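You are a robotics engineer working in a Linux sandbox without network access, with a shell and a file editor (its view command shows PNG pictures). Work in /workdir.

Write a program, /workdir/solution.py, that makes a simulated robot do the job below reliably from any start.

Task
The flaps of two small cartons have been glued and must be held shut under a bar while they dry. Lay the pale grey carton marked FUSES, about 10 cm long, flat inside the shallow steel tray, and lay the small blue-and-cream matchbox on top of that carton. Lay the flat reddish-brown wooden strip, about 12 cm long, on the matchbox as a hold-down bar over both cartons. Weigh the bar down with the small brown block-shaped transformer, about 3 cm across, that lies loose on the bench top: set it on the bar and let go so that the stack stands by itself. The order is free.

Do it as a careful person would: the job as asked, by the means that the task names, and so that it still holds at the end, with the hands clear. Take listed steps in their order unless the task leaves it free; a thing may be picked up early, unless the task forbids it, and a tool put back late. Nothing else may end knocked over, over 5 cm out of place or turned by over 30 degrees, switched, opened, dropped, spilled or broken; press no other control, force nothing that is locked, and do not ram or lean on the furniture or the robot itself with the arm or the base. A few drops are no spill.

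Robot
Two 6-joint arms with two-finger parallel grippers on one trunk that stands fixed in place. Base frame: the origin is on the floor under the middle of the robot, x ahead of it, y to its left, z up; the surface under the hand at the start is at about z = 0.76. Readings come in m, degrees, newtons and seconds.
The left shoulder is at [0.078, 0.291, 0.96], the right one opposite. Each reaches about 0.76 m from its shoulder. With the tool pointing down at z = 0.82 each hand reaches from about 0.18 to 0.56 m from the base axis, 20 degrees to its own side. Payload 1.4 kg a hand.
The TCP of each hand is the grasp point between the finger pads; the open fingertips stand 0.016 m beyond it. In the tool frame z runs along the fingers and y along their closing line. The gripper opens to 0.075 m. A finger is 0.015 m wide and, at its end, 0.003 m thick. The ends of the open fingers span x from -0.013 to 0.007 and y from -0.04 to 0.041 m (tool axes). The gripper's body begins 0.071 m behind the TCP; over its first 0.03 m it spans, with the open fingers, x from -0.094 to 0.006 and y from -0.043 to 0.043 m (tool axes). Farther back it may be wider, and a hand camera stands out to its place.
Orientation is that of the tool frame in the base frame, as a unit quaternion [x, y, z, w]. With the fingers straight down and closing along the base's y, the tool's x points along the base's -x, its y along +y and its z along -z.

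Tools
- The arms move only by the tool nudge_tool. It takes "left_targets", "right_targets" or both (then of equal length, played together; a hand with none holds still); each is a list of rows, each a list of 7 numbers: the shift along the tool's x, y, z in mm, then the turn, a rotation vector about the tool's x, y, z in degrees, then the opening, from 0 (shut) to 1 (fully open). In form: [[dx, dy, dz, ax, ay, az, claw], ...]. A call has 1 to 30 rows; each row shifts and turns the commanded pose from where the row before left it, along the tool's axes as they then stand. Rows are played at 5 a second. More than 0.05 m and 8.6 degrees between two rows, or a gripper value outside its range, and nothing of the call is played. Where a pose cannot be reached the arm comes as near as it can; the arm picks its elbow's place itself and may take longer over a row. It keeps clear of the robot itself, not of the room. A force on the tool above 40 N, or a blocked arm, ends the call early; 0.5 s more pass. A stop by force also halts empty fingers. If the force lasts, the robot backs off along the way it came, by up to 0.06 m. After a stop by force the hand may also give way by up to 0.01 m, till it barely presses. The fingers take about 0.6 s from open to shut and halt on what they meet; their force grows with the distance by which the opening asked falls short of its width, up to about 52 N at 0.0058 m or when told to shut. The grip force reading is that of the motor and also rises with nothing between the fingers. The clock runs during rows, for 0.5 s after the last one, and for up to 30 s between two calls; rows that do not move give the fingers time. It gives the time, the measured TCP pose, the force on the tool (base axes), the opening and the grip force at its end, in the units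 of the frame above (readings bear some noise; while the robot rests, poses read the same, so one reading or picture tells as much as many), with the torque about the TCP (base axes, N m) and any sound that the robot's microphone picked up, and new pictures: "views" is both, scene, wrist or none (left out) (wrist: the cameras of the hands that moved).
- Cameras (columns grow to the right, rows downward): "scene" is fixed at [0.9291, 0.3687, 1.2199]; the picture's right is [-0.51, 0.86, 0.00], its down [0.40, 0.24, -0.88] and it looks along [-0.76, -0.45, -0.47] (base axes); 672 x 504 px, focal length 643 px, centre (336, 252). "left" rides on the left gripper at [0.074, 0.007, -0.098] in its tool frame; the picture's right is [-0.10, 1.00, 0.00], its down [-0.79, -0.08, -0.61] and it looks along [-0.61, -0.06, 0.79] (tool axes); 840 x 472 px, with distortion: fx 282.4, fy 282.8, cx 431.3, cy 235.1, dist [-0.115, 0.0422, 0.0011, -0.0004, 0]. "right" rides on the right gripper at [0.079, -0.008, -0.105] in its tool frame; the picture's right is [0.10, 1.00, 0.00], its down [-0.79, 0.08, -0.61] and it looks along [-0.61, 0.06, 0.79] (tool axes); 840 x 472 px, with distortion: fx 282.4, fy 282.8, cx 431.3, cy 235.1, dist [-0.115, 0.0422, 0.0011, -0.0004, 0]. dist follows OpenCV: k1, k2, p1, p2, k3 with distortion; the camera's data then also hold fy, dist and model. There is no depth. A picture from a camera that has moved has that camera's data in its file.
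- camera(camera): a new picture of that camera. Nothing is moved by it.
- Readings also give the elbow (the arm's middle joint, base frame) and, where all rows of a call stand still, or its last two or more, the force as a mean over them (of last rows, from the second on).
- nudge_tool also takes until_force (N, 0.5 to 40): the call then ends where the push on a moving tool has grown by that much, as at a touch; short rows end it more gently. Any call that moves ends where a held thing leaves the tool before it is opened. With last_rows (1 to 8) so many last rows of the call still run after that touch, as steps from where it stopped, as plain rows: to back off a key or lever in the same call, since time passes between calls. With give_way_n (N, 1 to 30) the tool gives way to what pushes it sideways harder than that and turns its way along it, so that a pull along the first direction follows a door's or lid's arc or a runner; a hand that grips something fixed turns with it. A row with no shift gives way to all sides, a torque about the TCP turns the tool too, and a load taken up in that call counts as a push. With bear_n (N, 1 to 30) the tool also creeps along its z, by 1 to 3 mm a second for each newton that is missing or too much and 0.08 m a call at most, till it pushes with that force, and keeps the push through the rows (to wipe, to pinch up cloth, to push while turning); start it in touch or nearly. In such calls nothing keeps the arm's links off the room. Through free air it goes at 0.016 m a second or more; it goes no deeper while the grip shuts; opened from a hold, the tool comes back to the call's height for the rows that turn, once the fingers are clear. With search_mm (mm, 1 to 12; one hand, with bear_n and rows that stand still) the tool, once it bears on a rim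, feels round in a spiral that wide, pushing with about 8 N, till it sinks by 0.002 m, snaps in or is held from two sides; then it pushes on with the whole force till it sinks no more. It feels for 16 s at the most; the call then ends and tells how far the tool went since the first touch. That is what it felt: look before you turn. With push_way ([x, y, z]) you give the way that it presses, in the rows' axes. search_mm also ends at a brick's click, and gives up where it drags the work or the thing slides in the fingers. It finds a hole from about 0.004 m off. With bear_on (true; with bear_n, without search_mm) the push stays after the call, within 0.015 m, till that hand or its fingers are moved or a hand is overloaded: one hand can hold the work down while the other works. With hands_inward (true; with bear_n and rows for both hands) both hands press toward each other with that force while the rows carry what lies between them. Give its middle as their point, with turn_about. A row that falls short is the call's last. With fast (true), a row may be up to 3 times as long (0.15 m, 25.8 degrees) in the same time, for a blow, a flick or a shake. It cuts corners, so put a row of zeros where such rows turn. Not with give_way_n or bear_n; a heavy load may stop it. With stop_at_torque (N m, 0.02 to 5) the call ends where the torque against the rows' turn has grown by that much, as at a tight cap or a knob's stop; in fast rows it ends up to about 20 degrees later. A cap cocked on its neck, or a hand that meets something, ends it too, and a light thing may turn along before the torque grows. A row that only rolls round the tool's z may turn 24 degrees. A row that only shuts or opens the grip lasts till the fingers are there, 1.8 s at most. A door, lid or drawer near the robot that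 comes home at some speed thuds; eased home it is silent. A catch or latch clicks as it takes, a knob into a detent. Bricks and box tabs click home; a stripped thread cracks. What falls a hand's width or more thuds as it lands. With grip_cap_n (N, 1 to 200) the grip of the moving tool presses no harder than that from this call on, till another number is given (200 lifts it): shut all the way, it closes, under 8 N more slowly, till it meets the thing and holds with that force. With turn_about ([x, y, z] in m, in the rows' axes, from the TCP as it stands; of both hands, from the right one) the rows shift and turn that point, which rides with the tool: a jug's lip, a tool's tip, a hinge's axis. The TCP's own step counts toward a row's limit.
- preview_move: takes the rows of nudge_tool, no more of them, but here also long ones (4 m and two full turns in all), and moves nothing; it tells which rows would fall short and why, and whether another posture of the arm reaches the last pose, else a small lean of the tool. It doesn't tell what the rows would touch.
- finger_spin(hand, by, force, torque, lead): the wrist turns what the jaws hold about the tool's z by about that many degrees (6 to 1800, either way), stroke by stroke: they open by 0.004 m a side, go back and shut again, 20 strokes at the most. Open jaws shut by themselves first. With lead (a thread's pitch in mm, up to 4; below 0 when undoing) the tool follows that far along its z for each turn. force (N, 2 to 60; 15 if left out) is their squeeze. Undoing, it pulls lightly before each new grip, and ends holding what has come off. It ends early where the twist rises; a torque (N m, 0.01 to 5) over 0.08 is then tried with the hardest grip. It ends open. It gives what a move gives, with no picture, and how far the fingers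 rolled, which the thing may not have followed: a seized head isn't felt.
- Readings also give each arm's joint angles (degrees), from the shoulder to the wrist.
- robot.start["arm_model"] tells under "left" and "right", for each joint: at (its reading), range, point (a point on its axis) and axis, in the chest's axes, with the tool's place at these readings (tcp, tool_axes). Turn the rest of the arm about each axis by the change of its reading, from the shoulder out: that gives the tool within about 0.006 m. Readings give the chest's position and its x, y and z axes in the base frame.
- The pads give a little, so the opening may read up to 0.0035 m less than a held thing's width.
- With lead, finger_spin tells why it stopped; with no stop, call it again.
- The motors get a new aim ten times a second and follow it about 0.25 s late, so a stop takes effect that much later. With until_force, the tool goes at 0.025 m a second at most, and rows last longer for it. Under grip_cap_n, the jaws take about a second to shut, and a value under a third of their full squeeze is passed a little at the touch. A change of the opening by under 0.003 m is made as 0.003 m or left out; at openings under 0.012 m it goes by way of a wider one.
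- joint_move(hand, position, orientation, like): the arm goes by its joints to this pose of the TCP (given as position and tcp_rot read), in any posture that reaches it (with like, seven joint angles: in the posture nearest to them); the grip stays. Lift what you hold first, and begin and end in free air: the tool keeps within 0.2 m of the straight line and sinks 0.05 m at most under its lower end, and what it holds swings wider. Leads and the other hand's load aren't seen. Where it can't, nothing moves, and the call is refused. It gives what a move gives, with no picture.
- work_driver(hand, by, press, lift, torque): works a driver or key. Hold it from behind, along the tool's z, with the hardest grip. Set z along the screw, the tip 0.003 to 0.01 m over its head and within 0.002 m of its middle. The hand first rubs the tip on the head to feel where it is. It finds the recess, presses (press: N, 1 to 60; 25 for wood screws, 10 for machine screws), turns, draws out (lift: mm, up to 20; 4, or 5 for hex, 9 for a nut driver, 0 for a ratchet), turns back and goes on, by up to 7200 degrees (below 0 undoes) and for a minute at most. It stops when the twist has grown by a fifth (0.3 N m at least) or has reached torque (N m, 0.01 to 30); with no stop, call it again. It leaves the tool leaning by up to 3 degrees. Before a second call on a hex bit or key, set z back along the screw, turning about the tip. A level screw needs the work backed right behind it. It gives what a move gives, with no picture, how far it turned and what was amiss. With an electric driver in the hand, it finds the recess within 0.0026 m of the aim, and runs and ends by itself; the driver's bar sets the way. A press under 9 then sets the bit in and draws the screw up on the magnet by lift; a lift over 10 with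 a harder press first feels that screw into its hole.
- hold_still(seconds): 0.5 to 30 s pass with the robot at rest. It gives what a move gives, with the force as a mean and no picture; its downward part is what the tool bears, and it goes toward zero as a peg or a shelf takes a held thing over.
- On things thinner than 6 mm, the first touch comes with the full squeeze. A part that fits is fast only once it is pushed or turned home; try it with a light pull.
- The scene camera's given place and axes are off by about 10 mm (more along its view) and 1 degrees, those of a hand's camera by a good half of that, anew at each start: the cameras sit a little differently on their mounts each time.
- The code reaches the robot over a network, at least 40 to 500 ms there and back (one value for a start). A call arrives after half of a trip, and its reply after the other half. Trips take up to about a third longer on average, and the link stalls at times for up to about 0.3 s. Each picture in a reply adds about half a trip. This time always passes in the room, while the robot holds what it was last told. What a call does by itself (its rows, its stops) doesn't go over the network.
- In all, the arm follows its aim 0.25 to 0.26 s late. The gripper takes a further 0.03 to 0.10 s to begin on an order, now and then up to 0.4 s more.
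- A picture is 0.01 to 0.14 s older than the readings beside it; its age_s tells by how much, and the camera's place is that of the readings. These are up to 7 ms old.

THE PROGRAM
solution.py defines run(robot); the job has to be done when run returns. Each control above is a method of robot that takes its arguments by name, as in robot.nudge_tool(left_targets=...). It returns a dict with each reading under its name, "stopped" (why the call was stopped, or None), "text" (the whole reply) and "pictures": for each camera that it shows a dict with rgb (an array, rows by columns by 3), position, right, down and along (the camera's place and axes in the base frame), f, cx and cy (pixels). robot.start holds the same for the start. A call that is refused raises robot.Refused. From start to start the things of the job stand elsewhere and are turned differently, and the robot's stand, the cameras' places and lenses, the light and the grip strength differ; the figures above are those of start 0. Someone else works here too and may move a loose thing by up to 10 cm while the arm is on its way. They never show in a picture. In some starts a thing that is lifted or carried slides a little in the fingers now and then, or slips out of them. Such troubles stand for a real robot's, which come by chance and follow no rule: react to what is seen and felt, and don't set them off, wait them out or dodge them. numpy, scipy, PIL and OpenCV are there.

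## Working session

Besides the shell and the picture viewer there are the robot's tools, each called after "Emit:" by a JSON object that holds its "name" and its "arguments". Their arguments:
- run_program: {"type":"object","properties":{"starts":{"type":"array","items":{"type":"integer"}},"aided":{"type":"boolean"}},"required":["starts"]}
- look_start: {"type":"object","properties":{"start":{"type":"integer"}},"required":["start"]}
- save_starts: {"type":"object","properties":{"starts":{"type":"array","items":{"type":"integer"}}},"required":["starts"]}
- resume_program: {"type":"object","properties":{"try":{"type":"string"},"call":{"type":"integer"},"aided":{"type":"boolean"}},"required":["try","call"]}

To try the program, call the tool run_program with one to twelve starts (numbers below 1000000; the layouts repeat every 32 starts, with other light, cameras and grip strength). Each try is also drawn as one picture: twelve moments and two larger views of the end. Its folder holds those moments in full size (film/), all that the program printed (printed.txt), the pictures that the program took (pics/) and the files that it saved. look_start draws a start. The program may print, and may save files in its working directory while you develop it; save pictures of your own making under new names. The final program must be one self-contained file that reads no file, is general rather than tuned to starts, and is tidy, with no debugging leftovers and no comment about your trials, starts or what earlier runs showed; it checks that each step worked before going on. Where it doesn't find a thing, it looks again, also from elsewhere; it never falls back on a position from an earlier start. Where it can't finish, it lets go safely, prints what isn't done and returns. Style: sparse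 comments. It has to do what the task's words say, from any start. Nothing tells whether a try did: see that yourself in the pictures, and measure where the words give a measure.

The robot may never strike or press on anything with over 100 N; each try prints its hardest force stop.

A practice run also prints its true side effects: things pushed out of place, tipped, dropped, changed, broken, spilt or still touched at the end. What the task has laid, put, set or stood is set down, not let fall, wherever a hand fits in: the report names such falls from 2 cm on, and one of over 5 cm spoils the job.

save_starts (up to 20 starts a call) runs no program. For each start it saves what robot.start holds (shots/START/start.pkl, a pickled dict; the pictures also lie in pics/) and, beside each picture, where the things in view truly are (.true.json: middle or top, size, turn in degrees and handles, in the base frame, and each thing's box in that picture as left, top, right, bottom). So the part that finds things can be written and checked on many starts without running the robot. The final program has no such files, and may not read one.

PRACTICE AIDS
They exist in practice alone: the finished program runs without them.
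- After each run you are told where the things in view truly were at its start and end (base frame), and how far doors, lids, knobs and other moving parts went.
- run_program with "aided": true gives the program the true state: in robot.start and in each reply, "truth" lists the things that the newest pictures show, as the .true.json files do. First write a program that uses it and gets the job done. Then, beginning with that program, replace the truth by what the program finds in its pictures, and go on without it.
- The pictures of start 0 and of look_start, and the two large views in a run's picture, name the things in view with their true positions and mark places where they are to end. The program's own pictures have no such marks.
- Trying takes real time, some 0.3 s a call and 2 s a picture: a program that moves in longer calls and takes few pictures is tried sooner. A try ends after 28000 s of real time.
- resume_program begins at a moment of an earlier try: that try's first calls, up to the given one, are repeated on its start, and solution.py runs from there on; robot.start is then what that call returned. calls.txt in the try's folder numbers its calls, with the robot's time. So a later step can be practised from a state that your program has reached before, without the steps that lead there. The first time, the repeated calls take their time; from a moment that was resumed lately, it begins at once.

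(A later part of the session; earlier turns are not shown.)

```bash
cd /workdir; cat src/e_belief.py
```

```text
# ---------------------------------------------------------------- where things are

def spread_of(*sigmas):
    """A covariance from sigmas in mm and degrees."""
    return np.diag((np.array(sigmas) * np.repeat([0.001, DEG], 3)) ** 2)


def level_spread(where, slide, height, tilt, spin):
    """A covariance in a pose's own axes from sigmas along and about the upright."""
    axes = np.kron(np.eye(2), where[:3, :3].T)
    return axes @ spread_of(slide, slide, height, tilt, tilt, spin) @ axes.T


class Belief:
    """A Kalman filter over frames, each given in its parent: hands, cameras and things."""

    def __init__(self, names):
        self.rows = {name: slice(6 * i, 6 * i + 6) for i, name in enumerate(names)}
        self.spread = np.zeros((6 * len(names),) * 2)
        self.parent, self.mean = {}, {}

    def place(self, name, parent, where, spread=None):
        self.parent[name], self.mean[name] = parent, where
        if spread is not None:
            self.spread[self.rows[name]] = self.spread[:, self.rows[name]] = 0
            self.loosen(name, spread)

    def copy(self):
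        twin = Belief(self.rows)
        twin.spread, twin.parent, twin.mean = self.spread.copy(), dict(self.parent), dict(self.mean)
        return twin

    def loosen(self, name, spread):
        self.spread[self.rows[name], self.rows[name]] += spread

    def trace(self, name):
        if name is None:
            return np.eye(4), np.zeros((6, len(self.spread)))
        where, slope = self.trace(self.parent[name])
        slope = step_change(self.mean[name]) @ slope
        if name in self.rows:
            slope[:, self.rows[name]] += np.eye(6)
        return where @ self.mean[name], slope

    def relate(self, name, frame=None):
        """A pose in some frame, and how it moves with the state."""
        (a, slope_a), (b, slope_b) = self.trace(frame), self.trace(name)
        where = inverse(a) @ b
        return where, slope_b - step_change(where) @ slope_a

    def at(self, name, frame=None):
        return self.relate(name, frame)[0]

    def doubt(self, name, frame=None):
        slope = self.relate(name, frame)[1]
        return slope @ self.spread @ slope.T + 1e-12 * np.eye(6)

    def attach(self, name, parent):
        self.mean[name], slope = self.relate(name, parent)
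        self.parent[name] = parent
        change = np.eye(len(self.spread))
        change[self.rows[name]] = slope
        self.spread = change @ self.spread @ change.T

    def learn(self, name, frame, where, information, pull=np.zeros(6)):
        """Take in a measurement of a pose, given as information and pull about `where`."""
        before, step = dict(self.mean), np.zeros(len(self.spread))
        for _ in range(3):
            now, slope = self.relate(name, frame)
            cross = self.spread @ slope.T
            gain = cross @ np.linalg.inv(np.eye(6) + information @ slope @ cross)
            step = gain @ (pull - information @ (step_between(where, now) - slope @ step))
            for key in before.keys() & self.rows.keys():
                self.mean[key] = stepped(before[key], step[self.rows[key]])
        self.spread -= gain @ information @ cross.T
        self.spread = (self.spread + self.spread.T) / 2

    def wander(self, name, share, spread):
        """Let a frame forget that share of its offset from its parent."""
        keep, rows = np.sqrt(1 - share), self.rows[name]
        self.mean[name] = stepped(np.eye(4), keep * step_between(np.eye(4), self.mean[name]))
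        self.spread[rows] *= keep
        self.spread[:, rows] *= keep
        self.loosen(name, share * spread)


HAND_DOUBT = spread_of(6, 6, 5, 2.3, 2.3, 2.6)
MOUNT_DOUBT = spread_of(4, 4, 7, 0.6, 0.6, 0.6)
SCENE_DOUBT = spread_of(10, 10, 18, 1.0, 1.0, 1.0)
ROUGH_DOUBT = spread_of(2.5, 2.5, 2.5, 3, 3, 3)
MODEL_DOUBT = spread_of(0.3, 0.3, 0.3, 0.3, 0.3, 0.3)
SEARCH_LOW, SEARCH_HIGH, SEARCH_STEP = np.array([0.12, -0.42]), np.array([0.78, 0.36]), 0.004
ABSENT, MATCH, SURE = 0.9, 1.25, 1.45
Sighting = collections.namedtuple("Sighting", "where information pull merit seen parts")


def search_grid(height):
    xs, ys = (np.arange(low, high, SEARCH_STEP) for low, high in zip(SEARCH_LOW, SEARCH_HIGH))
    return np.stack(np.meshgrid(xs, ys, [height], indexing="ij"), -1)[:, :, 0]


class World:
    """What the pictures have shown of the things, the hands and the cameras."""

    def __init__(self):
        self.belief = Belief(["scene camera", "left", "right", "left camera", "right camera", *STACK])
        self.shapes = {name: Shape(name) for name in STACK}
        self.chance = np.random.default_rng(0)
        self.finger_fits = collections.Counter()
        self.casts = collections.defaultdict(list)
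        self.last_place = dict.fromkeys(STACK, WORK_MIDDLE)
        self.bare = np.zeros(search_grid(BENCH).shape[:2], np.float32)

    def __contains__(self, name):
        return name in self.belief.mean

    def __getitem__(self, name):
        return self.belief.at(name)

    def boxes(self, but=None):
        return [box for name in STACK if name in self and name != but for box in solids(name, self[name])]

    def borne_by(self, name):
        """The things that rest on this one, directly or not."""
        direct = [other for other in STACK if self.belief.parent.get(other) == name]
        return direct + [upper for other in direct for upper in self.borne_by(other)]

    def lying(self, name):
        return upright(self[name], SIZES[name])

    def forget(self, name):
        if name in self:
            self.last_place[name] = self[name][:3, 3]
        for other in STACK:
            if self.belief.parent.get(other) == name:
                self.belief.attach(other, None)
        self.belief.mean.pop(name, None)
        self.belief.parent.pop(name, None)

    def held(self):
        return [name for name in STACK if self.belief.parent.get(name) in ("left", "right")]

    def follow(self, hand, reading):
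        """Move a hand to its reading; the farther it went, the less is known of the reading's error."""
        if hand not in self:
            self.belief.place(hand, hand + " reading", np.eye(4), HAND_DOUBT)
        else:
            step = step_between(self.belief.mean[hand + " reading"], reading)
            way = np.linalg.norm(step[:3]) / 0.15 + np.linalg.norm(step[3:]) / 1.5
            self.belief.wander(hand, min(0.03 * min(20 * way, 1) + 0.45 * way ** 2, 0.6), HAND_DOUBT)
        self.belief.place(hand + " reading", None, reading)

    def take_in(self, camera, picture, hand, gap):
        """A picture made ready for matching, with the working hand blanked out."""
        view = View(picture)
        view.frame = camera + " camera"
        if camera == "scene" and view.frame in self:
            self.belief.loosen(view.frame, 0.003 * SCENE_DOUBT)
        elif camera == "scene":
            self.belief.place(view.frame, None, view.stated, SCENE_DOUBT)
        elif view.frame not in self:
            self.belief.place(view.frame, hand, inverse(self[hand + " reading"]) @ view.stated, MOUNT_DOUBT)
        if camera == hand and not self.held() and self.finger_fits[hand] < 4:
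            self.finger_fits[hand] += self.fit_fingers(view, hand, gap)
        parts = [rings[level:level + 2] for rings in finger_points(gap, FINGER[:, 0]) for level in range(len(rings) - 1)]
        parts += [box_points(size, 1) + middle for size, middle in HAND_BODY[:1 if camera == hand else None]]
        for part in parts:
            view.cover(carry(self.belief.at(hand, view.frame), part.reshape(-1, 3)), 2.5 if self.finger_fits[hand] else 12)
        bench, share = view.bench_colour(self[view.frame])
        self.casts[camera].append([*bench[1:], share ** 3 + 1e-9])
        casts = np.array(self.casts[camera])
        bench[1:] = np.average(casts[:, :2], 0, casts[:, 2])
        view.interpret(bench)
        return view

    def fit_fingers(self, view, hand, gap):
        """Find how the camera sits on its mount from the dark outline of the fingers."""
        edges = finger_edges(gap)
        where = expected = self.belief.at(hand, view.frame)
        spread = self.belief.doubt(hand, view.frame)
        shown, rim, points, _, _, normals, _ = edge_lines(view, edges, expected)
        clear = np.arctan2(points[:, 1], points[:, 2]) < 0.4
        outline, light = shown & rim & clear, view.colour[..., 0].copy()

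        def contrast(poses):
            pixels, reach = view.project(carry(poses, edges[outline, 0])), 2.5 * normals[outline]
            return 2 * np.clip(look_up(light, pixels + reach) - look_up(light, pixels - reach), -0.2, 0.6).mean((1, 2))

        if not self.finger_fits[hand]:
            where = best_pose(contrast, expected, spread, self.chance)
        where, information, pull, agree = fit_edges(view, edges, where, expected, spread, lambda _: clear, dark=True)
        good = agree > 0.45 and contrast(where[None])[0] > 0.6
        if good:
            self.belief.learn(hand, view.frame, where, information, pull)
        return int(good)

    def matcher(self, view, name, expected):
        """A function that rates a thing's poses near the expected one, and one that tells which points show."""
        shape = self.shapes[name]
        boxes = [(box, np.array(size) + (0.005 if other in self.held() else 0.001))
                 for other in STACK if other != name and other in self
                 for box, size in solids(other, self.belief.at(other, view.frame))]

        def unhidden(points):
            return ~np.any([points[:, 2] < 0.03] + [behind(points, *box) for box in boxes], 0)

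        edges, spots = (unhidden(carry(expected, samples[:, 0])) for samples in (shape.rough, shape.spots))
        return shape.rater(view, edges, spots), unhidden

    def share_in_view(self, view, name, where, unhidden):
        shown, _, points, pixels, steps = edge_lines(view, self.shapes[name].fine, where)[:5]
        length = np.linalg.norm(steps, axis=1) * shown
        return length @ (unhidden(points) * look_up(view.free, pixels)[:, 0]) / (length.sum() + 1e-9)

    def sight(self, view, name, expected, spread, tries=1200):
        """The best match of a thing near a pose in the camera's frame."""
        shape = self.shapes[name]
        rate, unhidden = self.matcher(view, name, expected)
        where = best_pose(rate, expected, spread, self.chance, tries)
        where, information, pull, agree = fit_edges(view, shape.fine, where, expected, spread, unhidden,
                                                    shape.rounding, shape.bright_line)
        soften = np.linalg.inv(np.eye(6) + information @ MODEL_DOUBT * (6 if name == "tray" else 1))
        return Sighting(where, soften @ information, soften @ pull, float(rate(where[None])[0] + agree),
                        self.share_in_view(view, name, where, unhidden),
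                        (*(float(part[0]) for part in rate(where[None], True)), agree))

    def from_above(self, view, kind, grid):
        points = carry(inverse(self[view.frame]), grid.reshape(-1, 3)).reshape(grid.shape)
        return look_up(view.shares[kind] * view.free, view.project(points))[..., 0] * (points[..., 2] > 0.05)

    def bare_spots(self, name):
        """Places on the bench that were seen to be bare and have room for a thing and the fingers."""
        grid, reach = search_grid(BENCH), np.hypot(*SIZES[name][:2]) / 2
        room = cv2.distanceTransform(np.pad(blur(self.bare, 1.5) > 0.4, 1).astype(np.uint8), cv2.DIST_L2, 5)[1:-1, 1:-1]
        spots = grid[::4, ::4][room[::4, ::4] * SEARCH_STEP > reach + 0.01]
        apart = np.min([box_distance(spots, *box) for box in self.boxes(name)] + [np.ones(len(spots))], 0)
        return spots[apart > reach + 0.02]

    def candidates(self, view, name, height, count):
        """Places at a height where a patch of the thing's colour and size shows."""
        grid = search_grid(height)
        plane = self.from_above(view, name, grid)
        radius = 0.3 * np.sqrt(SIZES[name][0] * SIZES[name][1]) / SEARCH_STEP
        patch = blur(plane, radius) - blur(plane, 2.2 * radius)
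        peaks = (patch == cv2.dilate(patch, np.ones((7, 7)))) & (patch > 0.04)
        return grid[peaks][np.argsort(-patch[peaks])[:count]]

    def slack(self, name, amount):
        """How a thing may have moved, by about that many mm and degrees: in the jaws, or on what bears it."""
        hand = self.belief.parent[name]
        if name not in self.held():
            return level_spread(self[name], amount, 0.05, 0.05, amount)
        axes = np.kron(np.eye(2), self.belief.at(name, hand)[:3, :3].T)
        return axes @ spread_of(*amount * np.array([0.8, 0.15, 0.8, 0.3, 1.5, 0.3])) @ axes.T

    def in_view(self, view):
        """The things that should show large enough to be matched: a held one first, then by size."""
        sizes = {}
        for name in STACK:
            if name in self:
                where = self.belief.at(name, view.frame)
                size = view.focal[0] * np.sqrt(SIZES[name][0] * SIZES[name][1]) / np.linalg.norm(where[:3, 3])
                if size > 18 and self.share_in_view(view, name, where, self.matcher(view, name, where)[1]) > 0.2:
                    sizes[name] = size
        return sorted(sizes, key=lambda name: (name not in self.held(), -sizes[name]))

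    def rough_fit(self, view, names):
        """A copy of the belief that is drawn to where these things, taken together, match best."""
        guide = self.belief.copy()
        if len(names) > 1:
            expected, slopes = map(np.array, zip(*(guide.relate(name, view.frame) for name in names)))
            rates = [self.matcher(view, name, where)[0] for name, where in zip(names, expected)]
            slope = np.concatenate(slopes)
            best = best_pose(lambda poses: sum(rate(poses[:, i]) for i, rate in enumerate(rates)) / len(rates) ** 0.5,
                             expected, slope @ guide.spread @ slope.T, self.chance, 800)
            for name, where in zip(names, best):
                guide.learn(name, view.frame, where, np.linalg.inv(ROUGH_DOUBT))
        return guide

    def track(self, view):
        """Match the known things; returns those that were found and those that should show but don't."""
        found, missing = set(), set()
        names = self.in_view(view)
        for name in names:
            self.belief.loosen(name, self.slack(name, 1.0 if name in self.held() else 0.3))
        guide = self.rough_fit(view, [name for name in names if name not in self.held()])
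        for name in names:
            expected, spread = guide.at(name, view.frame), guide.doubt(name, view.frame)
            best, moved = self.sight(view, name, expected, spread, 400), 0
            if best.seen < 0.25:
                continue
            for amount in (8, 18):
                wider = self.sight(view, name, expected, spread + self.slack(name, amount))
                if wider.merit > max(best.merit + 0.15, SURE) and wider.seen > 0.4:
                    best, moved = wider, amount
                if best.merit > SURE:
                    break
            if best.merit > MATCH:
                for belief in (guide, self.belief):
                    belief.loosen(name, self.slack(name, moved))
                    belief.learn(name, view.frame, best.where, best.information, best.pull)
                found.add(name)
            elif best.merit < ABSENT and best.seen > 0.5:
                missing.add(name)
        return found, missing

    def check(self, views):
        """Track in several pictures; a thing is missing only if none shows it or what it bears."""
        found, missing = (set().union(*sets) for sets in zip(*(self.track(view) for view in views)))
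        return found, {name for name in missing if not found & {name, *self.borne_by(name)}}

    def guesses(self, view, name, tumbled):
        """Where a thing might lie: what bears it, its pose, the spread of that, and how unlikely it is."""
        size = np.array(SIZES[name])
        stances = [(np.eye(3), size[2], 0.0)]
        if tumbled:
            stances += [(turn(0, np.pi / 2), size[1], 0.2)] + [(turn(1, np.pi / 2), size[0], 0.3)] * int(size[0] < 0.06)
        for rot, height, odd in stances:
            for spot in self.candidates(view, name, BENCH + height / 2, 5):
                where = pose(rot, spot)
                yield None, where, level_spread(where, 3 + 80 * size[0], 0.1, 0.1, 45), odd
                if tumbled and not odd:
                    yield None, raised(where, 0.01), level_spread(where, 3 + 80 * size[0], 8, 12, 45), 0.35
            for below in STACK[:-1] if tumbled else ():
                if below in self and below != name and below not in self.borne_by(name) + self.held():
                    where = pose(rot, [*self[below][:2, 3], top_of(below, self[below]) + height / 2])
                    yield below, where, level_spread(where, 200 * SIZES[below][0], 0.3, 0.3, 45), odd

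    def seek(self, views, name, tumbled=False):
        """Search the pictures for a thing whose place is unknown; the match has to hold in all that show it."""
        before, trials = self.belief, []
        last = self[name][:3, 3] if name in self else self.last_place[name]

        def weigh(view):
            expected, spread = self.belief.at(name, view.frame), self.belief.doubt(name, view.frame)
            seen = self.sight(view, name, expected, spread)
            if seen.merit > ABSENT:
                seen = max(seen, self.sight(view, name, seen.where, spread), key=lambda sighting: sighting.merit)
            if seen.seen < 0.35:
                return 0.0
            if seen.merit > MATCH:
                self.belief.learn(name, view.frame, seen.where, seen.information, seen.pull)
                self.belief.loosen(name, self.slack(name, 3))
            return max(seen.merit - SURE, -0.3) * min(1.0, 0.3 + seen.seen)

        for view in views:
            for below, where, spread, odd in list(self.guesses(view, name, tumbled)):
                self.belief = before.copy()
                self.belief.place(name, below, inverse(self.belief.at(below)) @ where, spread)
                evidence = weigh(view)
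                if evidence > -0.1 and not self.clashes(name):
                    evidence += sum(weigh(other) for other in views if other is not view)
                    astray = max(np.linalg.norm((self[name][:3, 3] - last)[:2]) - 0.2, 0)
                    trials.append((evidence - odd - 2 * astray, self.belief))
                self.belief = before
        evidence, best = max(trials, key=lambda trial: trial[0], default=(0.0, None))
        if evidence > 0.05:
            self.belief = best
        return evidence > 0.05

    def take_stock(self, views, tumbled):
        """Check all things against the pictures, and search for those that aren't where they were."""
        found, missing = self.check(views)
        wanted = [name for name in STACK if name not in self or name in missing - set(self.held())]
        for name in 2 * wanted:
            if name not in found and self.seek(views, name, tumbled):
                found.add(name)
        for name in wanted:
            if not found & {name, *self.borne_by(name)}:
                self.forget(name)
        for view in views:
            self.bare = np.maximum(self.bare, self.from_above(view, "bench", search_grid(BENCH)))
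        return found

    def clashes(self, name):
        """Whether a thing would fill the same room as another."""
        points = np.concatenate([carry(box, box_points(size, 0.008)) for box, size in solids(name, self[name])])
        spared = [name, *self.borne_by(name), *self.held()]
        return any((box_distance(points, *box) < -0.004).mean() > 0.1 for other in STACK
                   if other in self and other not in spared for box in solids(other, self[other]))

    def grip(self, name, hand):
        """The jaws have shut on a thing: it lies square and central between them."""
        self.belief.attach(name, hand)
        where = self.belief.mean[name]
        across = np.abs(where[1, :3]).argmax()
        square = Rotation.align_vectors([0, np.sign(where[1, across]), 0], where[:3, across])[0].as_matrix()
        self.belief.mean[name] = pose(square @ where[:3, :3], where[:3, 3] * [1, 0, 1])
        axes = np.kron(np.eye(2), self.belief.mean[name][:3, :3].T)
        self.belief.place(name, hand, self.belief.mean[name], axes @ spread_of(2.5, 0.7, 2.5, 1.5, 3, 1.5) @ axes.T)

    def release(self, name, below):
        """The jaws have opened: the thing lies level on another one or on the bench."""
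        where = self[name]
        frame, size = self.lying(name)
        floor = top_of(below, self[below]) if below else BENCH
        level = pose(turn(2, heading(frame)), [*where[:2, 3], floor + size[2] / 2]) @ inverse(frame) @ where
        self.belief.place(name, below, inverse(self.belief.at(below)) @ level, level_spread(level, 3, 0.3, 0.3, 3))
```

```bash
cd /workdir; cat src/f_job.py; cat dev/hook.py dev/brief.sh dev/ed.py
```

```text
# ---------------------------------------------------------------- the job

ANY_TURN = (np.arange(0, 360, 20) * DEG, np.zeros(18))
BOTH_REACH = np.array([0.42, -0.03, BENCH])


def under(name):
    return STACK[STACK.index(name) - 1]


class Job:
    """Builds the stack from the bottom up, and mends whatever goes wrong on the way."""

    def __init__(self, robot):
        self.rig, self.world = Rig(robot), World()
        self.failures, self.settings = collections.Counter(), collections.Counter()
        self.arm = self.rig.arms[0]
        self.width, self.handled, self.searches = 0.0, False, 0

    # looking

    def views(self):
        """New pictures from the working hand and from the fixed camera."""
        pictures = {camera: self.rig.picture(camera) for camera in (self.arm.name, "scene")}
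        self.world.follow(self.arm.name, self.arm.read)
        return [self.world.take_in(*item, self.arm.name, self.arm.gap) for item in pictures.items()]

    def look(self, *needed):
        """Update from new pictures; one of the needed things has to show where it should."""
        self.check_grip()
        found, missing = self.world.check(self.views())
        if missing & set(needed) and not found & set(needed):
            raise Upset(f"the {needed[0]} is not where it was")
        return bool(found & set(needed))

    def survey(self, arm, point, height):
        """Look at a place from above, and at the whole bench with the fixed camera."""
        self.use(arm)
        way = unit((point - arm.base) * [1, 1, 0])
        place = [*(point - 0.6 * height * way)[:2], BENCH + height]
        self.travel(pose(tool_axes(np.arctan2(way[1], way[0]), 5 * DEG), place))
        return self.world.take_stock(self.views(), self.handled)

    def search(self, name):
        """Look for a thing from a place not tried lately."""
        if self.searches == 6:
            raise Unfinished(f"the {name} was not found")
        point = self.world.last_place[name] + [[0, 0, 0], [0, 0, 0], [0.05, 0.13, 0], [-0.12, -0.1, 0],
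                                               [0.1, -0.08, 0], [-0.1, 0.05, 0]][self.searches]
        arm = self.arm if self.world.held() else self.rig.arms[(self.searches + int(point[1] < -0.12)) % 2]
        height = 0.24 if self.searches < 2 else 0.17
        self.searches += 1
        self.survey(arm, np.clip(point, [0.3, -0.2, 0], [0.65, 0.2, 1]), height)
        if name in self.world:
            self.searches = 0

    # moving

    def use(self, arm):
        """Work with this arm, the other one parked."""
        for other in self.rig.arms:
            if other is not arm:
                other.park()
        self.arm = arm
        self.world.follow(arm.name, arm.read)

    def hand(self):
        """Where the working hand truly is."""
        self.world.follow(self.arm.name, self.arm.read)
        return self.world[self.arm.name]

    def aim(self, tcp, stiff=0.05):
        """The reading at which the working hand truly has this pose."""
        return self.arm.within_reach(tcp @ inverse(self.world.belief.mean[self.arm.name]), stiff)

    def travel(self, tcp):
        balls, held = hand_balls(self.arm.claw * FULL_GAP if not self.world.held() else self.arm.gap), None
        for held in self.world.held():
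            points = carry(self.world.belief.mean[held], box_points(SIZES[held]))
            balls = np.vstack([balls, np.c_[points, np.zeros(len(points))]])
        self.arm.go(*route(self.arm, self.aim(tcp, 0.1), balls, self.world.boxes(held)))

    def line_up(self, target, height, needed):
        """Come to rest that high over the target, as the hand's camera sees it."""
        self.travel(raised(target(), height + 0.035))
        seen = self.look(*needed)
        for attempt in range(4):
            self.arm.arrive(self.aim(raised(target(), height)), again=attempt > 0)
            seen |= self.look(*needed)
            off = np.linalg.norm((self.hand() - target())[:2, 3])
            spin = abs(step_between(self.hand(), target())[5])
            if off < 0.002 + 0.0005 * attempt and spin < (2 + attempt) * DEG:
                break
        if off > 0.006 or (needed and not seen):
            raise Upset("the hand could not be lined up")

    def lower(self, target, needed, past=0.0):
        """Sink to the target, and see that the hand got there."""
        for _ in range(2):
            arrived = self.arm.descend(self.aim(raised(target(), -past)))
            self.look(*needed)
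            off = (self.hand() - target())[:3, 3]
            if off[2] < 0.0025 or not arrived:
                break
        if off[2] > 0.006 or np.linalg.norm(off[:2]) > 0.007:
            raise Upset("the hand did not come down where it should")

    def rise(self, height):
        start = self.arm.read
        self.arm.go(self.arm.above(start, 0.01), self.arm.above(start, 0.022), self.arm.above(start, height), step=0.012)

    def check_grip(self):
        for name in self.world.held():
            if abs(self.arm.gap - self.width) > 0.005:
                self.world.forget(name)
                raise Upset(f"the {name} slipped out")

    # the state of the stack

    def seat(self, name):
        """Where a thing belongs: on the middle of the one below, along the carton or the bar."""
        below = under(name)
        along = self.world.lying("carton" if name == "strip" else below)[0]
        height = top_of(below, self.world[below]) + self.world.lying(name)[1][2] / 2
        return pose(turn(2, heading(along)), [*self.world[below][:2, 3], height])

    def flat(self, name):
        size = self.world.lying(name)[1]
        return size[2] == min(size) or name == "transformer"

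    def seated(self, name):
        if name not in self.world or under(name) not in self.world:
            return False
        frame, size = self.world.lying(name)
        off = inverse(self.seat(name)) @ frame
        if abs(off[2, 3]) > 0.004 or off[2, 2] < np.cos(5 * DEG) or not self.flat(name):
            return False
        if name == "carton":
            return bool(np.all(np.abs(carry(off, box_points(size, 1))[:, :2]) < np.array(SIZES["tray"][:2]) / 2 + 0.001))
        leeway = 0.016 if self.world.borne_by(name) else min(0.007 + 0.002 * self.settings[name], 0.012)
        return np.linalg.norm(off[:2, 3]) < leeway

    def next_thing(self):
        return next((name for name in STACK[1:] if name in self.world.held() or not self.seated(name)), None)

    def lying_over(self, name, frame, size, margin):
        """The highest of the things not yet stacked that reach over this box."""
        column = raised(frame, size[2] / 2 + 0.05), (size[0] + margin, size[1] + margin, 0.106)
        over = [other for other in STACK[STACK.index(self.next_thing()):] if other != name and other in self.world
                and (box_distance(carry(self.world[other], box_points(SIZES[other], 0.006)), *column) < 0).any()]
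        return max(over, key=lambda other: self.world[other][2, 3], default=None)

    def in_the_way(self, name):
        size = self.world.lying(name)[1]
        return self.lying_over(name, raised(self.seat(name), -size[2]), size, 0.004)

    def destinations(self, name):
        """Where to put a thing, best first: its seat if that is ready, else bare places on the bench."""
        if name == self.next_thing() and under(name) in self.world and self.flat(name) and not self.in_the_way(name):
            yield under(name), lambda: self.seat(name), twists(name)
        spots = self.world.bare_spots(name) + [0, 0, self.world.lying(name)[1][2] / 2]
        costs = np.linalg.norm(spots - BOTH_REACH, axis=1)
        costs += 0.3 * (np.linalg.norm((spots - self.world[name][:3, 3])[:, :2], axis=1) < 0.04)
        for spot in spots[np.argsort(costs)[:60:6]]:
            yield None, lambda spot=spot: pose(pos=spot), ANY_TURN

    # picking and placing

    def plan(self, name):
        boxes = self.world.boxes(name)
        options = grasps(self.rig.arms, *self.world.lying(name), boxes)
        for option in options:
            option["cost"] += min(self.failures[name], 4) * self.world.chance.random()
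        for _, spot, turns in self.destinations(name):
            grasp = best_grasp(options, name, spot(), boxes, turns)
            if grasp:
                return grasp
        raise Unfinished(f"the {name} is out of reach")

    def take(self, name):
        grasp = self.plan(name)
        if not self.world.finger_fits[grasp["arm"].name]:
            self.survey(grasp["arm"], WORK_MIDDLE, 0.2)
            self.world.finger_fits[self.arm.name] += 1
            return
        self.use(grasp["arm"])
        self.arm.claw, self.width = grasp["gap"] / FULL_GAP, grasp["width"]
        depth = min(self.world.lying(name)[1][2], GRIP_DEPTH)

        def target():
            return self.world.lying(name)[0] @ inverse(grasp["holds"])

        self.world.belief.loosen(name, self.world.slack(name, 2))
        self.line_up(target, depth + 0.01, [name])
        self.handled = True
        self.lower(target, [name])
        self.arm.set_gap(0, grip_cap_n=GRIP_FORCE)
        if abs(self.arm.gap - self.width) > 0.004:
            raise Upset(f"the fingers did not shut on the {name}")
        self.hand()
        self.world.grip(name, self.arm.name)
        self.rise(0.03)
        self.look()

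    def put(self, name):
        def holds():
            return inverse(self.world[self.arm.name]) @ self.world.lying(name)[0]

        for below, spot, turns in self.destinations(name):
            grasp = dict(arm=self.arm, holds=holds(), width=self.width)
            angle, cost = set_down(grasp, name, spot(), self.world.boxes(name), turns)
            if np.isfinite(cost):
                break
        else:
            raise Unfinished(f"there is no place to set the {name} down")

        def target():
            return spot() @ pose(turn(2, angle)) @ inverse(holds())

        needed = STACK[:STACK.index(name)][::-1] if below else []
        self.line_up(target, 0.026 if below == "tray" else 0.011, needed)
        self.lower(target, needed, 0.0015)
        self.let_go(name, below)
        self.settings[name] += 1
        self.survey(self.arm, self.world[name][:3, 3], 0.18)

    def let_go(self, name, below):
        self.check_grip()
        self.arm.relax()
        self.hand()
        self.world.release(name, below)
        self.arm.set_gap(self.width + 2 * JAW_ROOM)
        self.rise(0.06)

    def recover(self):
        """Let go of all but a good hold, draw back and look at everything."""
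        try:
            self.check_grip()
        except Upset:
            pass
        if not self.world.held() and self.arm.claw < 0.1:
            self.arm.set_gap(self.width + 2 * JAW_ROOM)
        if not self.arm.parked:
            self.rise(0.03 if self.world.held() else max(0.03, 0.89 - self.arm.read[2, 3]))
        self.world.take_stock(self.views(), self.handled)

    def advance(self):
        """Do the next step; True once the stack has been seen to stand with the hands away."""
        name = self.next_thing()
        unknown = [other for other in STACK[:STACK.index(name or STACK[-1]) + 1] if other not in self.world]
        if unknown:
            self.search(unknown[0])
        elif self.world.held():
            self.put(self.world.held()[0])
        elif name:
            name = self.in_the_way(name) or name
            self.take(self.lying_over(name, *self.world.lying(name), -0.004) or name)
        else:
            found = self.survey(self.arm, self.world["tray"][:3, 3], 0.17)
            self.arm.park()
            return STACK[-1] in found and self.next_thing() is None
        return False

    def work(self):
        upset = False
        for _ in range(60):
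            try:
                if upset:
                    self.recover()
                upset = False
                if self.advance():
                    return
            except (Upset, self.rig.robot.Refused) as reason:
                print("Trying again:", reason)
                self.failures[self.next_thing()] += 1
                upset = True
                if max(self.failures.values()) > 10:
                    break
        raise Unfinished("too many attempts failed")

    def give_up(self):
        """Set down whatever is held right where it is, and fold the arms."""
        for name in self.world.held():
            drop = self.world[name][2, 3] - BENCH
            self.arm.descend(raised(self.arm.read, -drop))
            self.let_go(name, None)
        self.arm.park()


def run(robot):
    job = Job(robot)
    try:
        job.work()
    except Unfinished as reason:
        first = job.next_thing() or STACK[-1]
        print(f"Not done: {reason}. Not stacked: {', '.join(STACK[STACK.index(first):])}.")
        try:
            job.give_up()
        except (Upset, robot.Refused) as trouble:
            print("Could not clear the hand:", trouble)
    else:
        print("Done: the carton, matchbox, strip and transformer stand stacked in the tray.")


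# ==== development hooks
import pickle,functools,time,traceback
np.set_printoptions(precision=1,suppress=True,linewidth=200)
_plain_run=run
def run(robot):
    out=open('o.txt','w',buffering=1);LOG=[];MOV=[];P=functools.partial(print,file=out);J=[];TR={}
    TN={'fuse box':'carton','parts tray':'tray','matchbox':'matchbox','wooden offcut':'strip','small transformer':'transformer'}
    def hook(cls,fn,after=None,before=None):
        old=getattr(cls,fn)
        def new(self,*a,**k):
            if before: before(self,*a,**k)
            r=old(self,*a,**k)
            if after: after(self,r,*a,**k)
            return r
        setattr(cls,fn,new)
    hook(Job,'__init__',lambda s,r,*a:J.append(s))
    T=lambda:'%.0fs #%d'%(J[0].rig.state['time_s'],N[0]);N=[0];TAG=['start'];S={};PT={}
    mm=lambda v:'['+' '.join('%.0f'%x for x in np.asarray(v)*1e3).replace('-0','0')+']'
    def called(s,r,c,**k):
        N[0]+=1
        if r.get('stopped') or 'out of reach' in r['text'] or 'sound' in r['text']: P('   !!',T(),r.get('stopped'),[l for l in r['text'].split('\n') if 'out of reach' in l or 'sound' in l])
        for t in r.get('truth',[]):
            if t['name'] in TN: n=TN[t['name']];TR[n]=(pose(turn(2,(t['yaw']+(0 if n in('tray','strip') else 90))*DEG),t['centre']),t.get('tilt',0))
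    hook(Rig,'call',called)
    hook(Arm,'play',lambda s,r,*a,**k:MOV.append(dict(n=N[0],arm=s.name,told=s.told,read=s.read,force=s.rig.state[s.name+'_wrist_force'],tag=TAG[0],gap=s.gap)))
    def taken(s,v,cam,pic,hand,gap):
        LOG.append(dict(cam=cam,hand=hand,pic=dict(pic,rgb=cv2.imencode('.png',pic['rgb'])[1]),gap=gap,read=J[0].arm.read,tag=T()+' '+TAG[0],T=dict(TR),belief=s.belief.copy(),casts=[*s.casts[cam]],fits=dict(s.finger_fits)));v.log=LOG[-1];v.i=len(LOG)-1
    hook(World,'take_in',taken)
    hook(World,'sight',lambda s,r,v,n,*a:S.setdefault(n,[]).append(r))
    def tracked(s,r,v,*a):
        o=''
        for n,l in S.items():
            if len(l)>1 or n in s.held(): o+=' %s%s %s v%.1f'%(n[:5],'+' if n in r[0] else '-' if n in r[1] else '?','/'.join('%.2f'%x.merit for x in l),l[0].seen)
        P('   .',v.i,v.frame[0],o);v.log['after']=s.belief.copy();v.log['found']=r
    hook(World,'track',tracked,lambda *a:S.clear())
    def sought(s,r,vs,n,*a):
        P('   seek' if J[0].handled or J[0].failures or not r else '   .seek',n,r,*([mm(s[n][:3,3]),'up',s[n][2,:3],'on',s.belief.parent[n]] if r else []),'best',*sorted(['%.2f'%x.merit for x in S.get(n,[]) if x.seen>.35])[::-1][:4],'true',*((mm(TR[n][0][:3,3]),TR[n][1]) if n in TR else ''))
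        for v in vs: v.log['after']=s.belief.copy()
    hook(World,'seek',sought,lambda *a:S.clear())
    def stage(fn):
        def b(s,*a):
            TAG[0]=fn+' '+(a[0] if a and isinstance(a[0],str) else '');P('   .'*(fn=='survey')+T(),TAG[0],'@%d'%len(LOG))
        hook(Job,fn,None,b)
    for fn in('take','put','recover','search','survey','give_up'): stage(fn)
    def planned(s,g,n):
        t=s.world.lying(n)[0]@inverse(g['holds']);P('   plan',g['arm'].name,'lean %.0f'%(np.arcsin(t[2,0])/DEG),'w',g['width'],'gap %.3f cost %.1f'%(g['gap'],g['cost']))
    hook(Job,'plan',planned)
    def rel(s,n):
        u=under(n)
        return ['rel',mm((s.world[n]-s.world[u])[:3,3])]+(['true',mm((TR[n][0]-TR[u][0])[:3,3])] if n in TR and u in TR else []) if n in s.world and u in s.world else []
    hook(Job,'line_up',lambda s,r,t,h,n:P('   .lined',mm((s.hand()-raised(t(),h))[:3,3]),step_between(t(),s.hand())[3:]/DEG,'E',step_between(np.eye(4),s.world.belief.mean[s.arm.name])*np.repeat([1e3,1/DEG],3),*(rel(s,s.world.held()[0]) if s.world.held() else [])))
    hook(Arm,'descend',lambda s,r,t:P('   .down',T(),r,mm((s.read-t)[:3,3])))
    hook(Job,'lower',lambda s,r,t,*a:P('   low',mm((s.hand()-t())[:3,3]),*(rel(s,s.world.held()[0]) if s.world.held() else [])))
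    def looked(s,r,*a):
        for n in s.world.held(): P('   .  holds',mm(s.world.belief.mean[n][:3,3]),'lean %.1f'%(np.arcsin((inverse(s.world[s.arm.name])@s.world.lying(n)[0])[0,2])/DEG),'gap',s.arm.gap)
    hook(Job,'look',looked)
    def placed(s,r,n):
        if under(n) in s.world and n in s.world: P('   placed',s.seated(n),*rel(s,n),'twist %.0f'%(wrap(heading(s.world.lying(n)[0])-heading(s.seat(n)),np.pi)/DEG))
    hook(Job,'put',placed)
    hook(Upset,'__init__',None,lambda s,m:P('   UPSET',T(),m))
    try: _plain_run(robot)
    except Exception: P(traceback.format_exc());raise
    finally: P(T(),'end');pickle.dump([{k:(vars(v) if isinstance(v,Belief) else v) for k,v in e.items()} for e in LOG],open('log.pkl','wb'));pickle.dump(MOV,open('mov.pkl','wb'))
#!/bin/bash
for d in "$@"; do echo -n "== $d"; grep -v '^   \.\|^0s #0' $d/o.txt | sed 's/^\([0-9]*s #[0-9]* \(take\|recover\|search\|end\|give\)\)/@@\1/; s/^ */ |/; s/\(!! .*#[0-9]*\).*held thing left.*/\1 LEFT/; s/UPSET.*held thing left.*//' | tr -d '\n' | sed 's/ |@@/\n/g; s/[0-9]*s #/#/g'; echo; done
def sub(path, old, new):
    path='/workdir/'+path;s=open(path).read(); assert s.count(old)==1,(path,old,s.count(old)); open(path,'w').write(s.replace(old,new))
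def between(path, a, b, new):
    path='/workdir/'+path;s=open(path).read(); assert s.count(a)==1,(a,s.count(a)); i=s.index(a); j=s.index(b,i) if b else len(s); open(path,'w').write(s[:i]+new+s[j:])
```

```bash
cd /workdir; cat dev/probe1.py; cat runs/013*/printed.txt | head -40; cat dev/t_plan.py dev/t_job0.py dev/show.py dev/mov.py; ./dev/brief.sh runs/010*
```

```text
def run(robot):
    rig=Rig(robot);a=rig.arms[1];np.set_printoptions(precision=1,suppress=True,linewidth=200)
    def show(t):
        print(t,rig.state['time_s'],a.read[:3,3]*1e3,'lag',(a.read-a.told)[:3,3]*1e3,(a.joints(a.read)-a.joints(a.told))/DEG,rig.state['stopped'],[l for l in rig.state['text'].split('\n') if not l.startswith(('left_','right_','chest','time_s'))])
    a.claw=1
    for k in range(3):
        try: a.play([raised(a.told,-.002*i) for i in range(1,5 if k else 1)]+[raised(a.told,-.008)])
        except Upset: pass
        show(k)
    a.go(raised(a.told,.08));show('up');a.go(raised(a.told,.03));show('up')
    for k in range(3):
        t=a.told if k<2 else shifted(a.told,[.1,0,0])
        try:
            rig.call('joint_move',hand='right',position=[*map(float,t[:3,3])],orientation=[*map(float,Rotation.from_matrix(t[:3,:3]).as_quat())],like=rig.state['right_joint angles']);a.told=t;show('jm')
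        except robot.Refused as e: print(e)
        a.go(raised(a.told,.02));show('up');a.go(raised(a.told,-.02));show('down')
    print([k for k in rig.state])
0 41.3 [ 222.6 -171.7  813.4] lag [0. 0. 0.] [0. 0. 0. 0. 0. 0.] None ["right hand out of reach, approached as far as the arm can: row 1 (row 1: the arm would meet the robot's body; short by 0.008 m and 0.0 degrees)", "right joints allow a turn about the tool's z of: [110.0, 0.0]"]
1 43.3 [ 222.5 -171.8  813.3] lag [-0.1 -0.1  7.9] [-0.1 -1.7 -0.9  2.6  0.1 -0.2] None ["right joints allow a turn about the tool's z of: [110.0, 0.0]"]
2 45.4 [ 222.4 -171.8  813.3] lag [-0.2 -0.1 15.9] [-0.1 -3.5 -1.7  5.2  0.1 -0.2] None ["right joints allow a turn about the tool's z of: [110.0, 0.0]"]
up 47.4 [ 220.4 -172.3  886.7] lag [-2.2 -0.6  9.3] [ 0.1 -0.8 -1.7  3.1  0.1  0.1] None ["right joints allow a turn about the tool's z of: [150.0, -100.0]"]
up 49.0 [ 220.1 -172.3  916.9] lag [-2.5 -0.6  9.5] [ 0.1 -0.4 -1.9  3.   0.1  0. ] None ["right joints allow a turn about the tool's z of: [150.0, -100.0]"]
jm 50.3 [ 222.7 -171.2  910.1] lag [0.1 0.5 2.7] [ 0.  -0.3 -0.4  0.4  0.1  0.1] None []
up 51.8 [ 220.9 -172.1  925.2] lag [-1.7 -0.4 -2.2] [0.1 0.3 0.3 0.  0.  0.1] None ["right joints allow a turn about the tool's z of: [150.0, -100.0]"]
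down 53.2 [ 222.5 -170.2  911.6] lag [-0.1  1.5  4.2] [ 0.2 -0.3 -0.7  0.8  0.2  0.1] None ["right joints allow a turn about the tool's z of: [150.0, -100.0]"]
jm 54.4 [ 223.  -171.3  910.2] lag [0.4 0.4 2.8] [-0.1 -0.2 -0.5  0.6  0.1  0.1] None []
up 55.8 [ 221.  -172.3  923.7] lag [-1.6 -0.6 -3.7] [-0.   0.5  0.5 -0.3  0.2 -0. ] None ["right joints allow a turn about the tool's z of: [160.0, -100.0]"]
down 57.2 [ 223.5 -170.6  909.8] lag [0.9 1.1 2.4] [ 0.  -0.2 -0.4  0.2  0.1  0.1] None ["right joints allow a turn about the tool's z of: [160.0, -100.0]"]
jm 58.6 [ 318.5 -174.3  907.6] lag [-4.1 -2.6  0.2] [-0.  -0.6  0.6  0.4 -0.3  0.2] None []
up 60.0 [ 320.8 -173.5  922.9] lag [-1.8 -1.8 -4.5] [-0.   0.5  0.4 -0.1 -0.3  0.1] None ["right joints allow a turn about the tool's z of: [160.0, -80.0]"]
down 61.5 [ 324.1 -171.8  912.1] lag [ 1.5 -0.1  4.7] [ 0.  -0.5 -0.6  0.6 -0.3  0.1] None ["right joints allow a turn about the tool's z of: [160.0, -80.0]"]
['stopped', 'text', 'time_s', 'left_position', 'left_tcp_rot', 'left_wrist_force', 'left_ft_torque', 'left_finger_gap', 'left_finger_force', 'left_joint angles', 'left_elbow', 'right_position', 'right_tcp_rot', 'right_wrist_force', 'right_ft_torque', 'right_finger_gap', 'right_finger_force', 'right_joint angles', 'right_elbow', "right joints allow a turn about the tool's z of", 'chest position', 'chest axes', 'pictures', 'arm_model', 'right hand out of reach, approached as far as the arm can']
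import sys,time;sys.path.insert(0,'/workdir');sys.path.insert(0,'/workdir/dev')
from solution import *
from kin import truth
import pickle
TN={'fuse box':'carton','parts tray':'tray','matchbox':'matchbox','wooden offcut':'strip','small transformer':'transformer'}
class Rb: pass
for s in range(20):
    rb=Rb();rb.start=pickle.load(open(f'/workdir/shots/{s}/start.pkl','rb'));rig=Rig(rb);W={}
    for t in truth(s).values():
        if t['name'] in TN:
            n=TN[t['name']];W[n]=pose(turn(2,(t['yaw']+(0 if n in('tray','strip') else 90))*DEG),t['centre'])
    o=f'{s:2d}';t0=time.time()
    for name in STACK[1:]:
        bx=[b for n in W if n!=name for b in solids(n,W[n])];sp=seat(name,W[STACK[STACK.index(name)-1]])
        pl=best_transfer(grasps(rig.arms,name,W[name],bx),name,sp,bx,twists(name))
        if pl is None: o+=f' | {name[:4]} NONE';W[name]=sp;continue
        o+=f" | {name[:4]} {pl['arm'].name[0]} l{pl['lean']/DEG:3.0f} w{pl['width']*1e3:.0f} g{pl['gap']*1e3:.0f} tw{wrap(heading(pl['goal'])-heading(sp),np.pi)/DEG:3.0f} c{pl['cost']:.1f}/{pl['total']:4.1f}"
        W[name]=pl['goal']
    print(o,f'{time.time()-t0:.1f}s')
from truecam import *
class Fake:
    Refused=type('Refused',(Exception,),{})
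    def __init__(s,k): s.start=pickle.load(open(f'/workdir/shots/{k}/start.pkl','rb'))
def one(k):
    f=Fake(k);j=Job(f);W=j.world;t=time.time();T=entries(f'shot{k}')[0]['T']
    W.follow('left',j.arm.read)
    vs=[W.take_in(c,f.start['pictures'][c],'left',j.arm.gap) for c in('left','scene')]
    W.take_stock(vs,False);t1=time.time();W.take_stock(vs,False);t2=time.time()
    P=np.array([W[n][:2,3]-T[n][0][:2,3] for n in STACK if n in W]);m=np.median(P,0)
    return (k,[(n[:3],int(np.linalg.norm(W[n][:2,3]-T[n][0][:2,3]-m)*1e3),int(abs(wrap(heading(W[n])-heading(T[n][0]),np.pi))/DEG)) if n in W else None for n in STACK],'%.1f %.1f'%(t1-t,t2-t1))
with mp.Pool(2) as P:
    for r in P.map(one,range(20)): print(*r)
# python show.py RUN i,j,k [zoom] : beliefs over pictures (red before, green after)
from base import *
def bel(d):
    b=Belief([]);b.__dict__.update(d);return b
SH={n:Shape(n) for n in STACK}
def render(e,k=2,w=420,h=300,before=True,focus=None,raw=False):
    im=img(e);v=View(pic_of(e));cam=e['cam']+' camera'
    A=bel(e.get('after',e['belief']));B=bel(e['belief'])
    if focus is None and e['cam']!='scene': c=v.project(A.at(e['cam'],cam)[:3,3]+A.at(e['cam'],cam)[:3,2]*.02)
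    else: c=v.project(A.at(focus or 'tray',cam)[:3,3])
    x0=int(np.clip(c[0]-w/2,0,im.shape[1]-w));y0=int(np.clip(c[1]-h/2,0,im.shape[0]-h))
    im=cv2.resize(im,None,fx=k,fy=k,interpolation=cv2.INTER_CUBIC)
    for b,col in ([(B,(255,60,60))] if before else [])+[(A,(0,255,0))]:
        for n in STACK:
            if n in b.mean and not raw and b.at(n,cam)[2,3]>.03: draw_edges(im,v,SH[n].fine,b.at(n,cam),col,k)
    return im[int(y0*k):int((y0+h)*k),int(x0*k):int((x0+w)*k)].copy()
if __name__=='__main__':
    L=load(sys.argv[1]);ids=[int(i) for i in sys.argv[2].split(',')];k=float(sys.argv[3]) if len(sys.argv)>3 else 2
    o=sys.argv[4] if len(sys.argv)>4 else ''
    w,h=int(640/k),int(480/k)
    sheet([label(render(L[i],k,w,h,before='b' in o,raw='r' in o,focus=sys.argv[5] if len(sys.argv)>5 else None),'%d %s'%(i,L[i]['tag'])) for i in ids],min(len(ids),2 if len(ids)<5 else 3),'/workdir/out/a.png')
from base import *
M=pickle.load(open(f'/workdir/runs/{sys.argv[1]}/mov.pkl','rb'));a,b=map(int,sys.argv[2].split('-'))
for m in M:
    if a<=m['n']<=b:
        base=np.array([.06,.3 if m['arm']=='left' else -.3,.96]);q=solve_joints(base,m['read'])[0];qt=solve_joints(base,m['told'])[0]
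        print(m['n'],m['arm'][0],m['read'][:3,3]*1e3,'lag',(m['read']-m['told'])[:3,3]*1e3,'q',(q/DEG).round().astype(int),'dq',(q-qt)/DEG,'F',np.round(m['force']).astype(int))
== runs/010_start1
#4 take carton @2 |plan right lean -40 w 0.06 gap 0.075 cost 5.1
#8 take carton @4 |plan right lean -35 w 0.06 gap 0.075 cost 4.2 |low [0 1 1] |#24 put carton @12 |low [0 -1 0] rel [0 -1 9] true [1 0 9] |placed True rel [0 -1 9] true [0 -1 9] twist -0
#50 take matchbox @24 |plan left lean -40 w 0.036 gap 0.058 cost 4.1 |low [1 0 0] |#73 put matchbox @34 |low [2 -1 1] rel [2 -1 23] true [1 -1 22] |placed True rel [2 -1 22] true [2 -2 22] twist -1
#95 take strip @44 |plan left lean -40 w 0.03 gap 0.052 cost 4.1 |low [-1 0 1] |#112 put strip @52 |low [4 -1 1] rel [4 -1 14] true [1 0 13] |placed True rel [4 0 13] true [1 1 13] twist -1
#134 take transformer @62 |plan left lean -40 w 0.026 gap 0.048 cost 4.0 |low [1 2 -1] |#154 put transformer @72 |UPSET #171 the hand did not come down where it should
#171 recover  @80 |#174 put transformer @82 |low [6 -2 0] rel [5 -2 15] true [2 -1 15] |placed True rel [1 1 15] true [1 1 15] twist 2
#200 end
== runs/010_start2
#4 take carton @2 |plan left lean 0 w 0.06 gap 0.075 cost 1.1 |low [0 1 -1] |#21 put carton @10 |low [-1 2 1] rel [-1 2 10] true [0 2 9] |placed True rel [-1 3 9] true [0 2 9] twist 0
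#44 take matchbox @20 |plan left lean -0 w 0.05 gap 0.072 cost 0.8 |low [1 -1 3] |#62 put matchbox @28 |low [0 0 -1] rel [0 0 21] true [0 1 22] |placed True rel [0 1 22] true [0 1 22] twist 0
#82 take strip @36 |plan left lean -10 w 0.03 gap 0.052 cost 0.9 |low [-2 1 0] |#97 put strip @44 |low [0 1 0] rel [0 1 13] true [0 1 13] |placed True rel [0 1 13] true [0 1 13] twist -0
#119 take transformer @54 |plan left lean -30 w 0.026 gap 0.048 cost 2.5 |low [1 0 1] |#137 put transformer @62 |low [-2 -1 -2] rel [-1 0 13] true [-3 -1 16] |placed True rel [-4 -1 15] true [-3 0 15] twist 1
#161 end
== runs/010_start3
#4 take carton @2 |plan right lean 0 w 0.06 gap 0.075 cost 1.1
#8 take carton @4 |plan right lean 0 w 0.06 gap 0.075 cost 1.1 |low [0 0 0] |#28 put carton @14 |low [-1 0 1] rel [-1 0 10] true [-2 0 9] |placed True rel [-2 0 9] true [-2 0 9] twist 0
#47 take matchbox @22 |plan right lean -5 w 0.036 gap 0.058 cost 0.7 |low [-1 1 0] |#70 put matchbox @34 |low [-1 0 0] rel [-1 0 22] true [-1 0 22] |placed True rel [-1 1 22] true [-1 0 22] twist -0
#88 take strip @42 |plan left lean -10 w 0.03 gap 0.052 cost 0.8 |low [1 0 0] |#109 put strip @52 |low [-1 1 0] rel [-1 1 13] true [-2 1 13] |placed True rel [-1 1 13] true [-2 1 13] twist -1
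#126 take transformer @60 |plan left lean -15 w 0.026 gap 0.048 cost 1.3 |low [3 0 0] |#146 put transformer @70 |!! #147 LEFT |
#147 recover  @70 |UPSET #147 the transformer slipped out |seek transformer True [528 99 769] up [0. 0. 1.] on None best 2.00 1.99 1.99 1.98 true [528 95 769] 0
#151 take transformer @72 |plan left lean -15 w 0.026 gap 0.048 cost 1.6 |low [1 0 0] |#169 put transformer @80 |low [1 -1 -2] rel [1 -1 13] true [1 0 15] |placed True rel [1 -1 15] true [2 0 15] twist -1
#195 end
== runs/010_start4
#4 take carton @2 |plan right lean -20 w 0.06 gap 0.075 cost 1.9
#8 take carton @4 |plan right lean -20 w 0.06 gap 0.075 cost 2.0 |UPSET #21 the hand did not come down where it should
#21 recover  @12
#24 take carton @14 |plan left lean -50 w 0.06 gap 0.075 cost 8.1 |low [1 0 0] |#44 put carton @24 |low [1 -1 0] rel [1 -1 9] true [2 -1 9] |placed True rel [1 1 9] true [2 -1 9] twist -0
#71 take matchbox @36 |plan right lean -25 w 0.036 gap 0.058 cost 2.5 |low [2 2 -1] |#99 put matchbox @50 |low [0 1 0] rel [0 1 22] true [0 1 22] |placed True rel [-2 0 22] true [-2 0 22] twist -1
#119 take strip @58 |plan right lean -20 w 0.03 gap 0.052 cost 1.5 |low [0 -1 -1] |#146 put strip @72 |UPSET #164 the hand did not come down where it should
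#164 recover  @84 |!! #165 None ["right hand out of reach, approached as far as the arm can: row 3 (row 3: the arm can't take that pose from this posture; short by 0.009 m and 0.0 degrees)"] |UPSET #165 the right arm stopped: out of reach
#165 recover  @84 |#168 put strip @86 |UPSET #183 the hand could not be lined up
#183 recover  @96 |#186 put strip @98 |UPSET #201 the hand could not be lined up
#201 recover  @108 |#204 put strip @110 |low [2 2 6] rel [2 2 19] true [2 2 19] |placed True rel [4 4 13] true [5 4 13] twist -0
#226 take transformer @122 |plan left lean -30 w 0.026 gap 0.048 cost 2.5 |low [-3 1 0] |#242 put transformer @130 |low [-2 1 -1] rel [-1 0 14] true [-1 1 15] |placed True rel [0 1 15] true [-1 0 15] twist -32
#269 end
```

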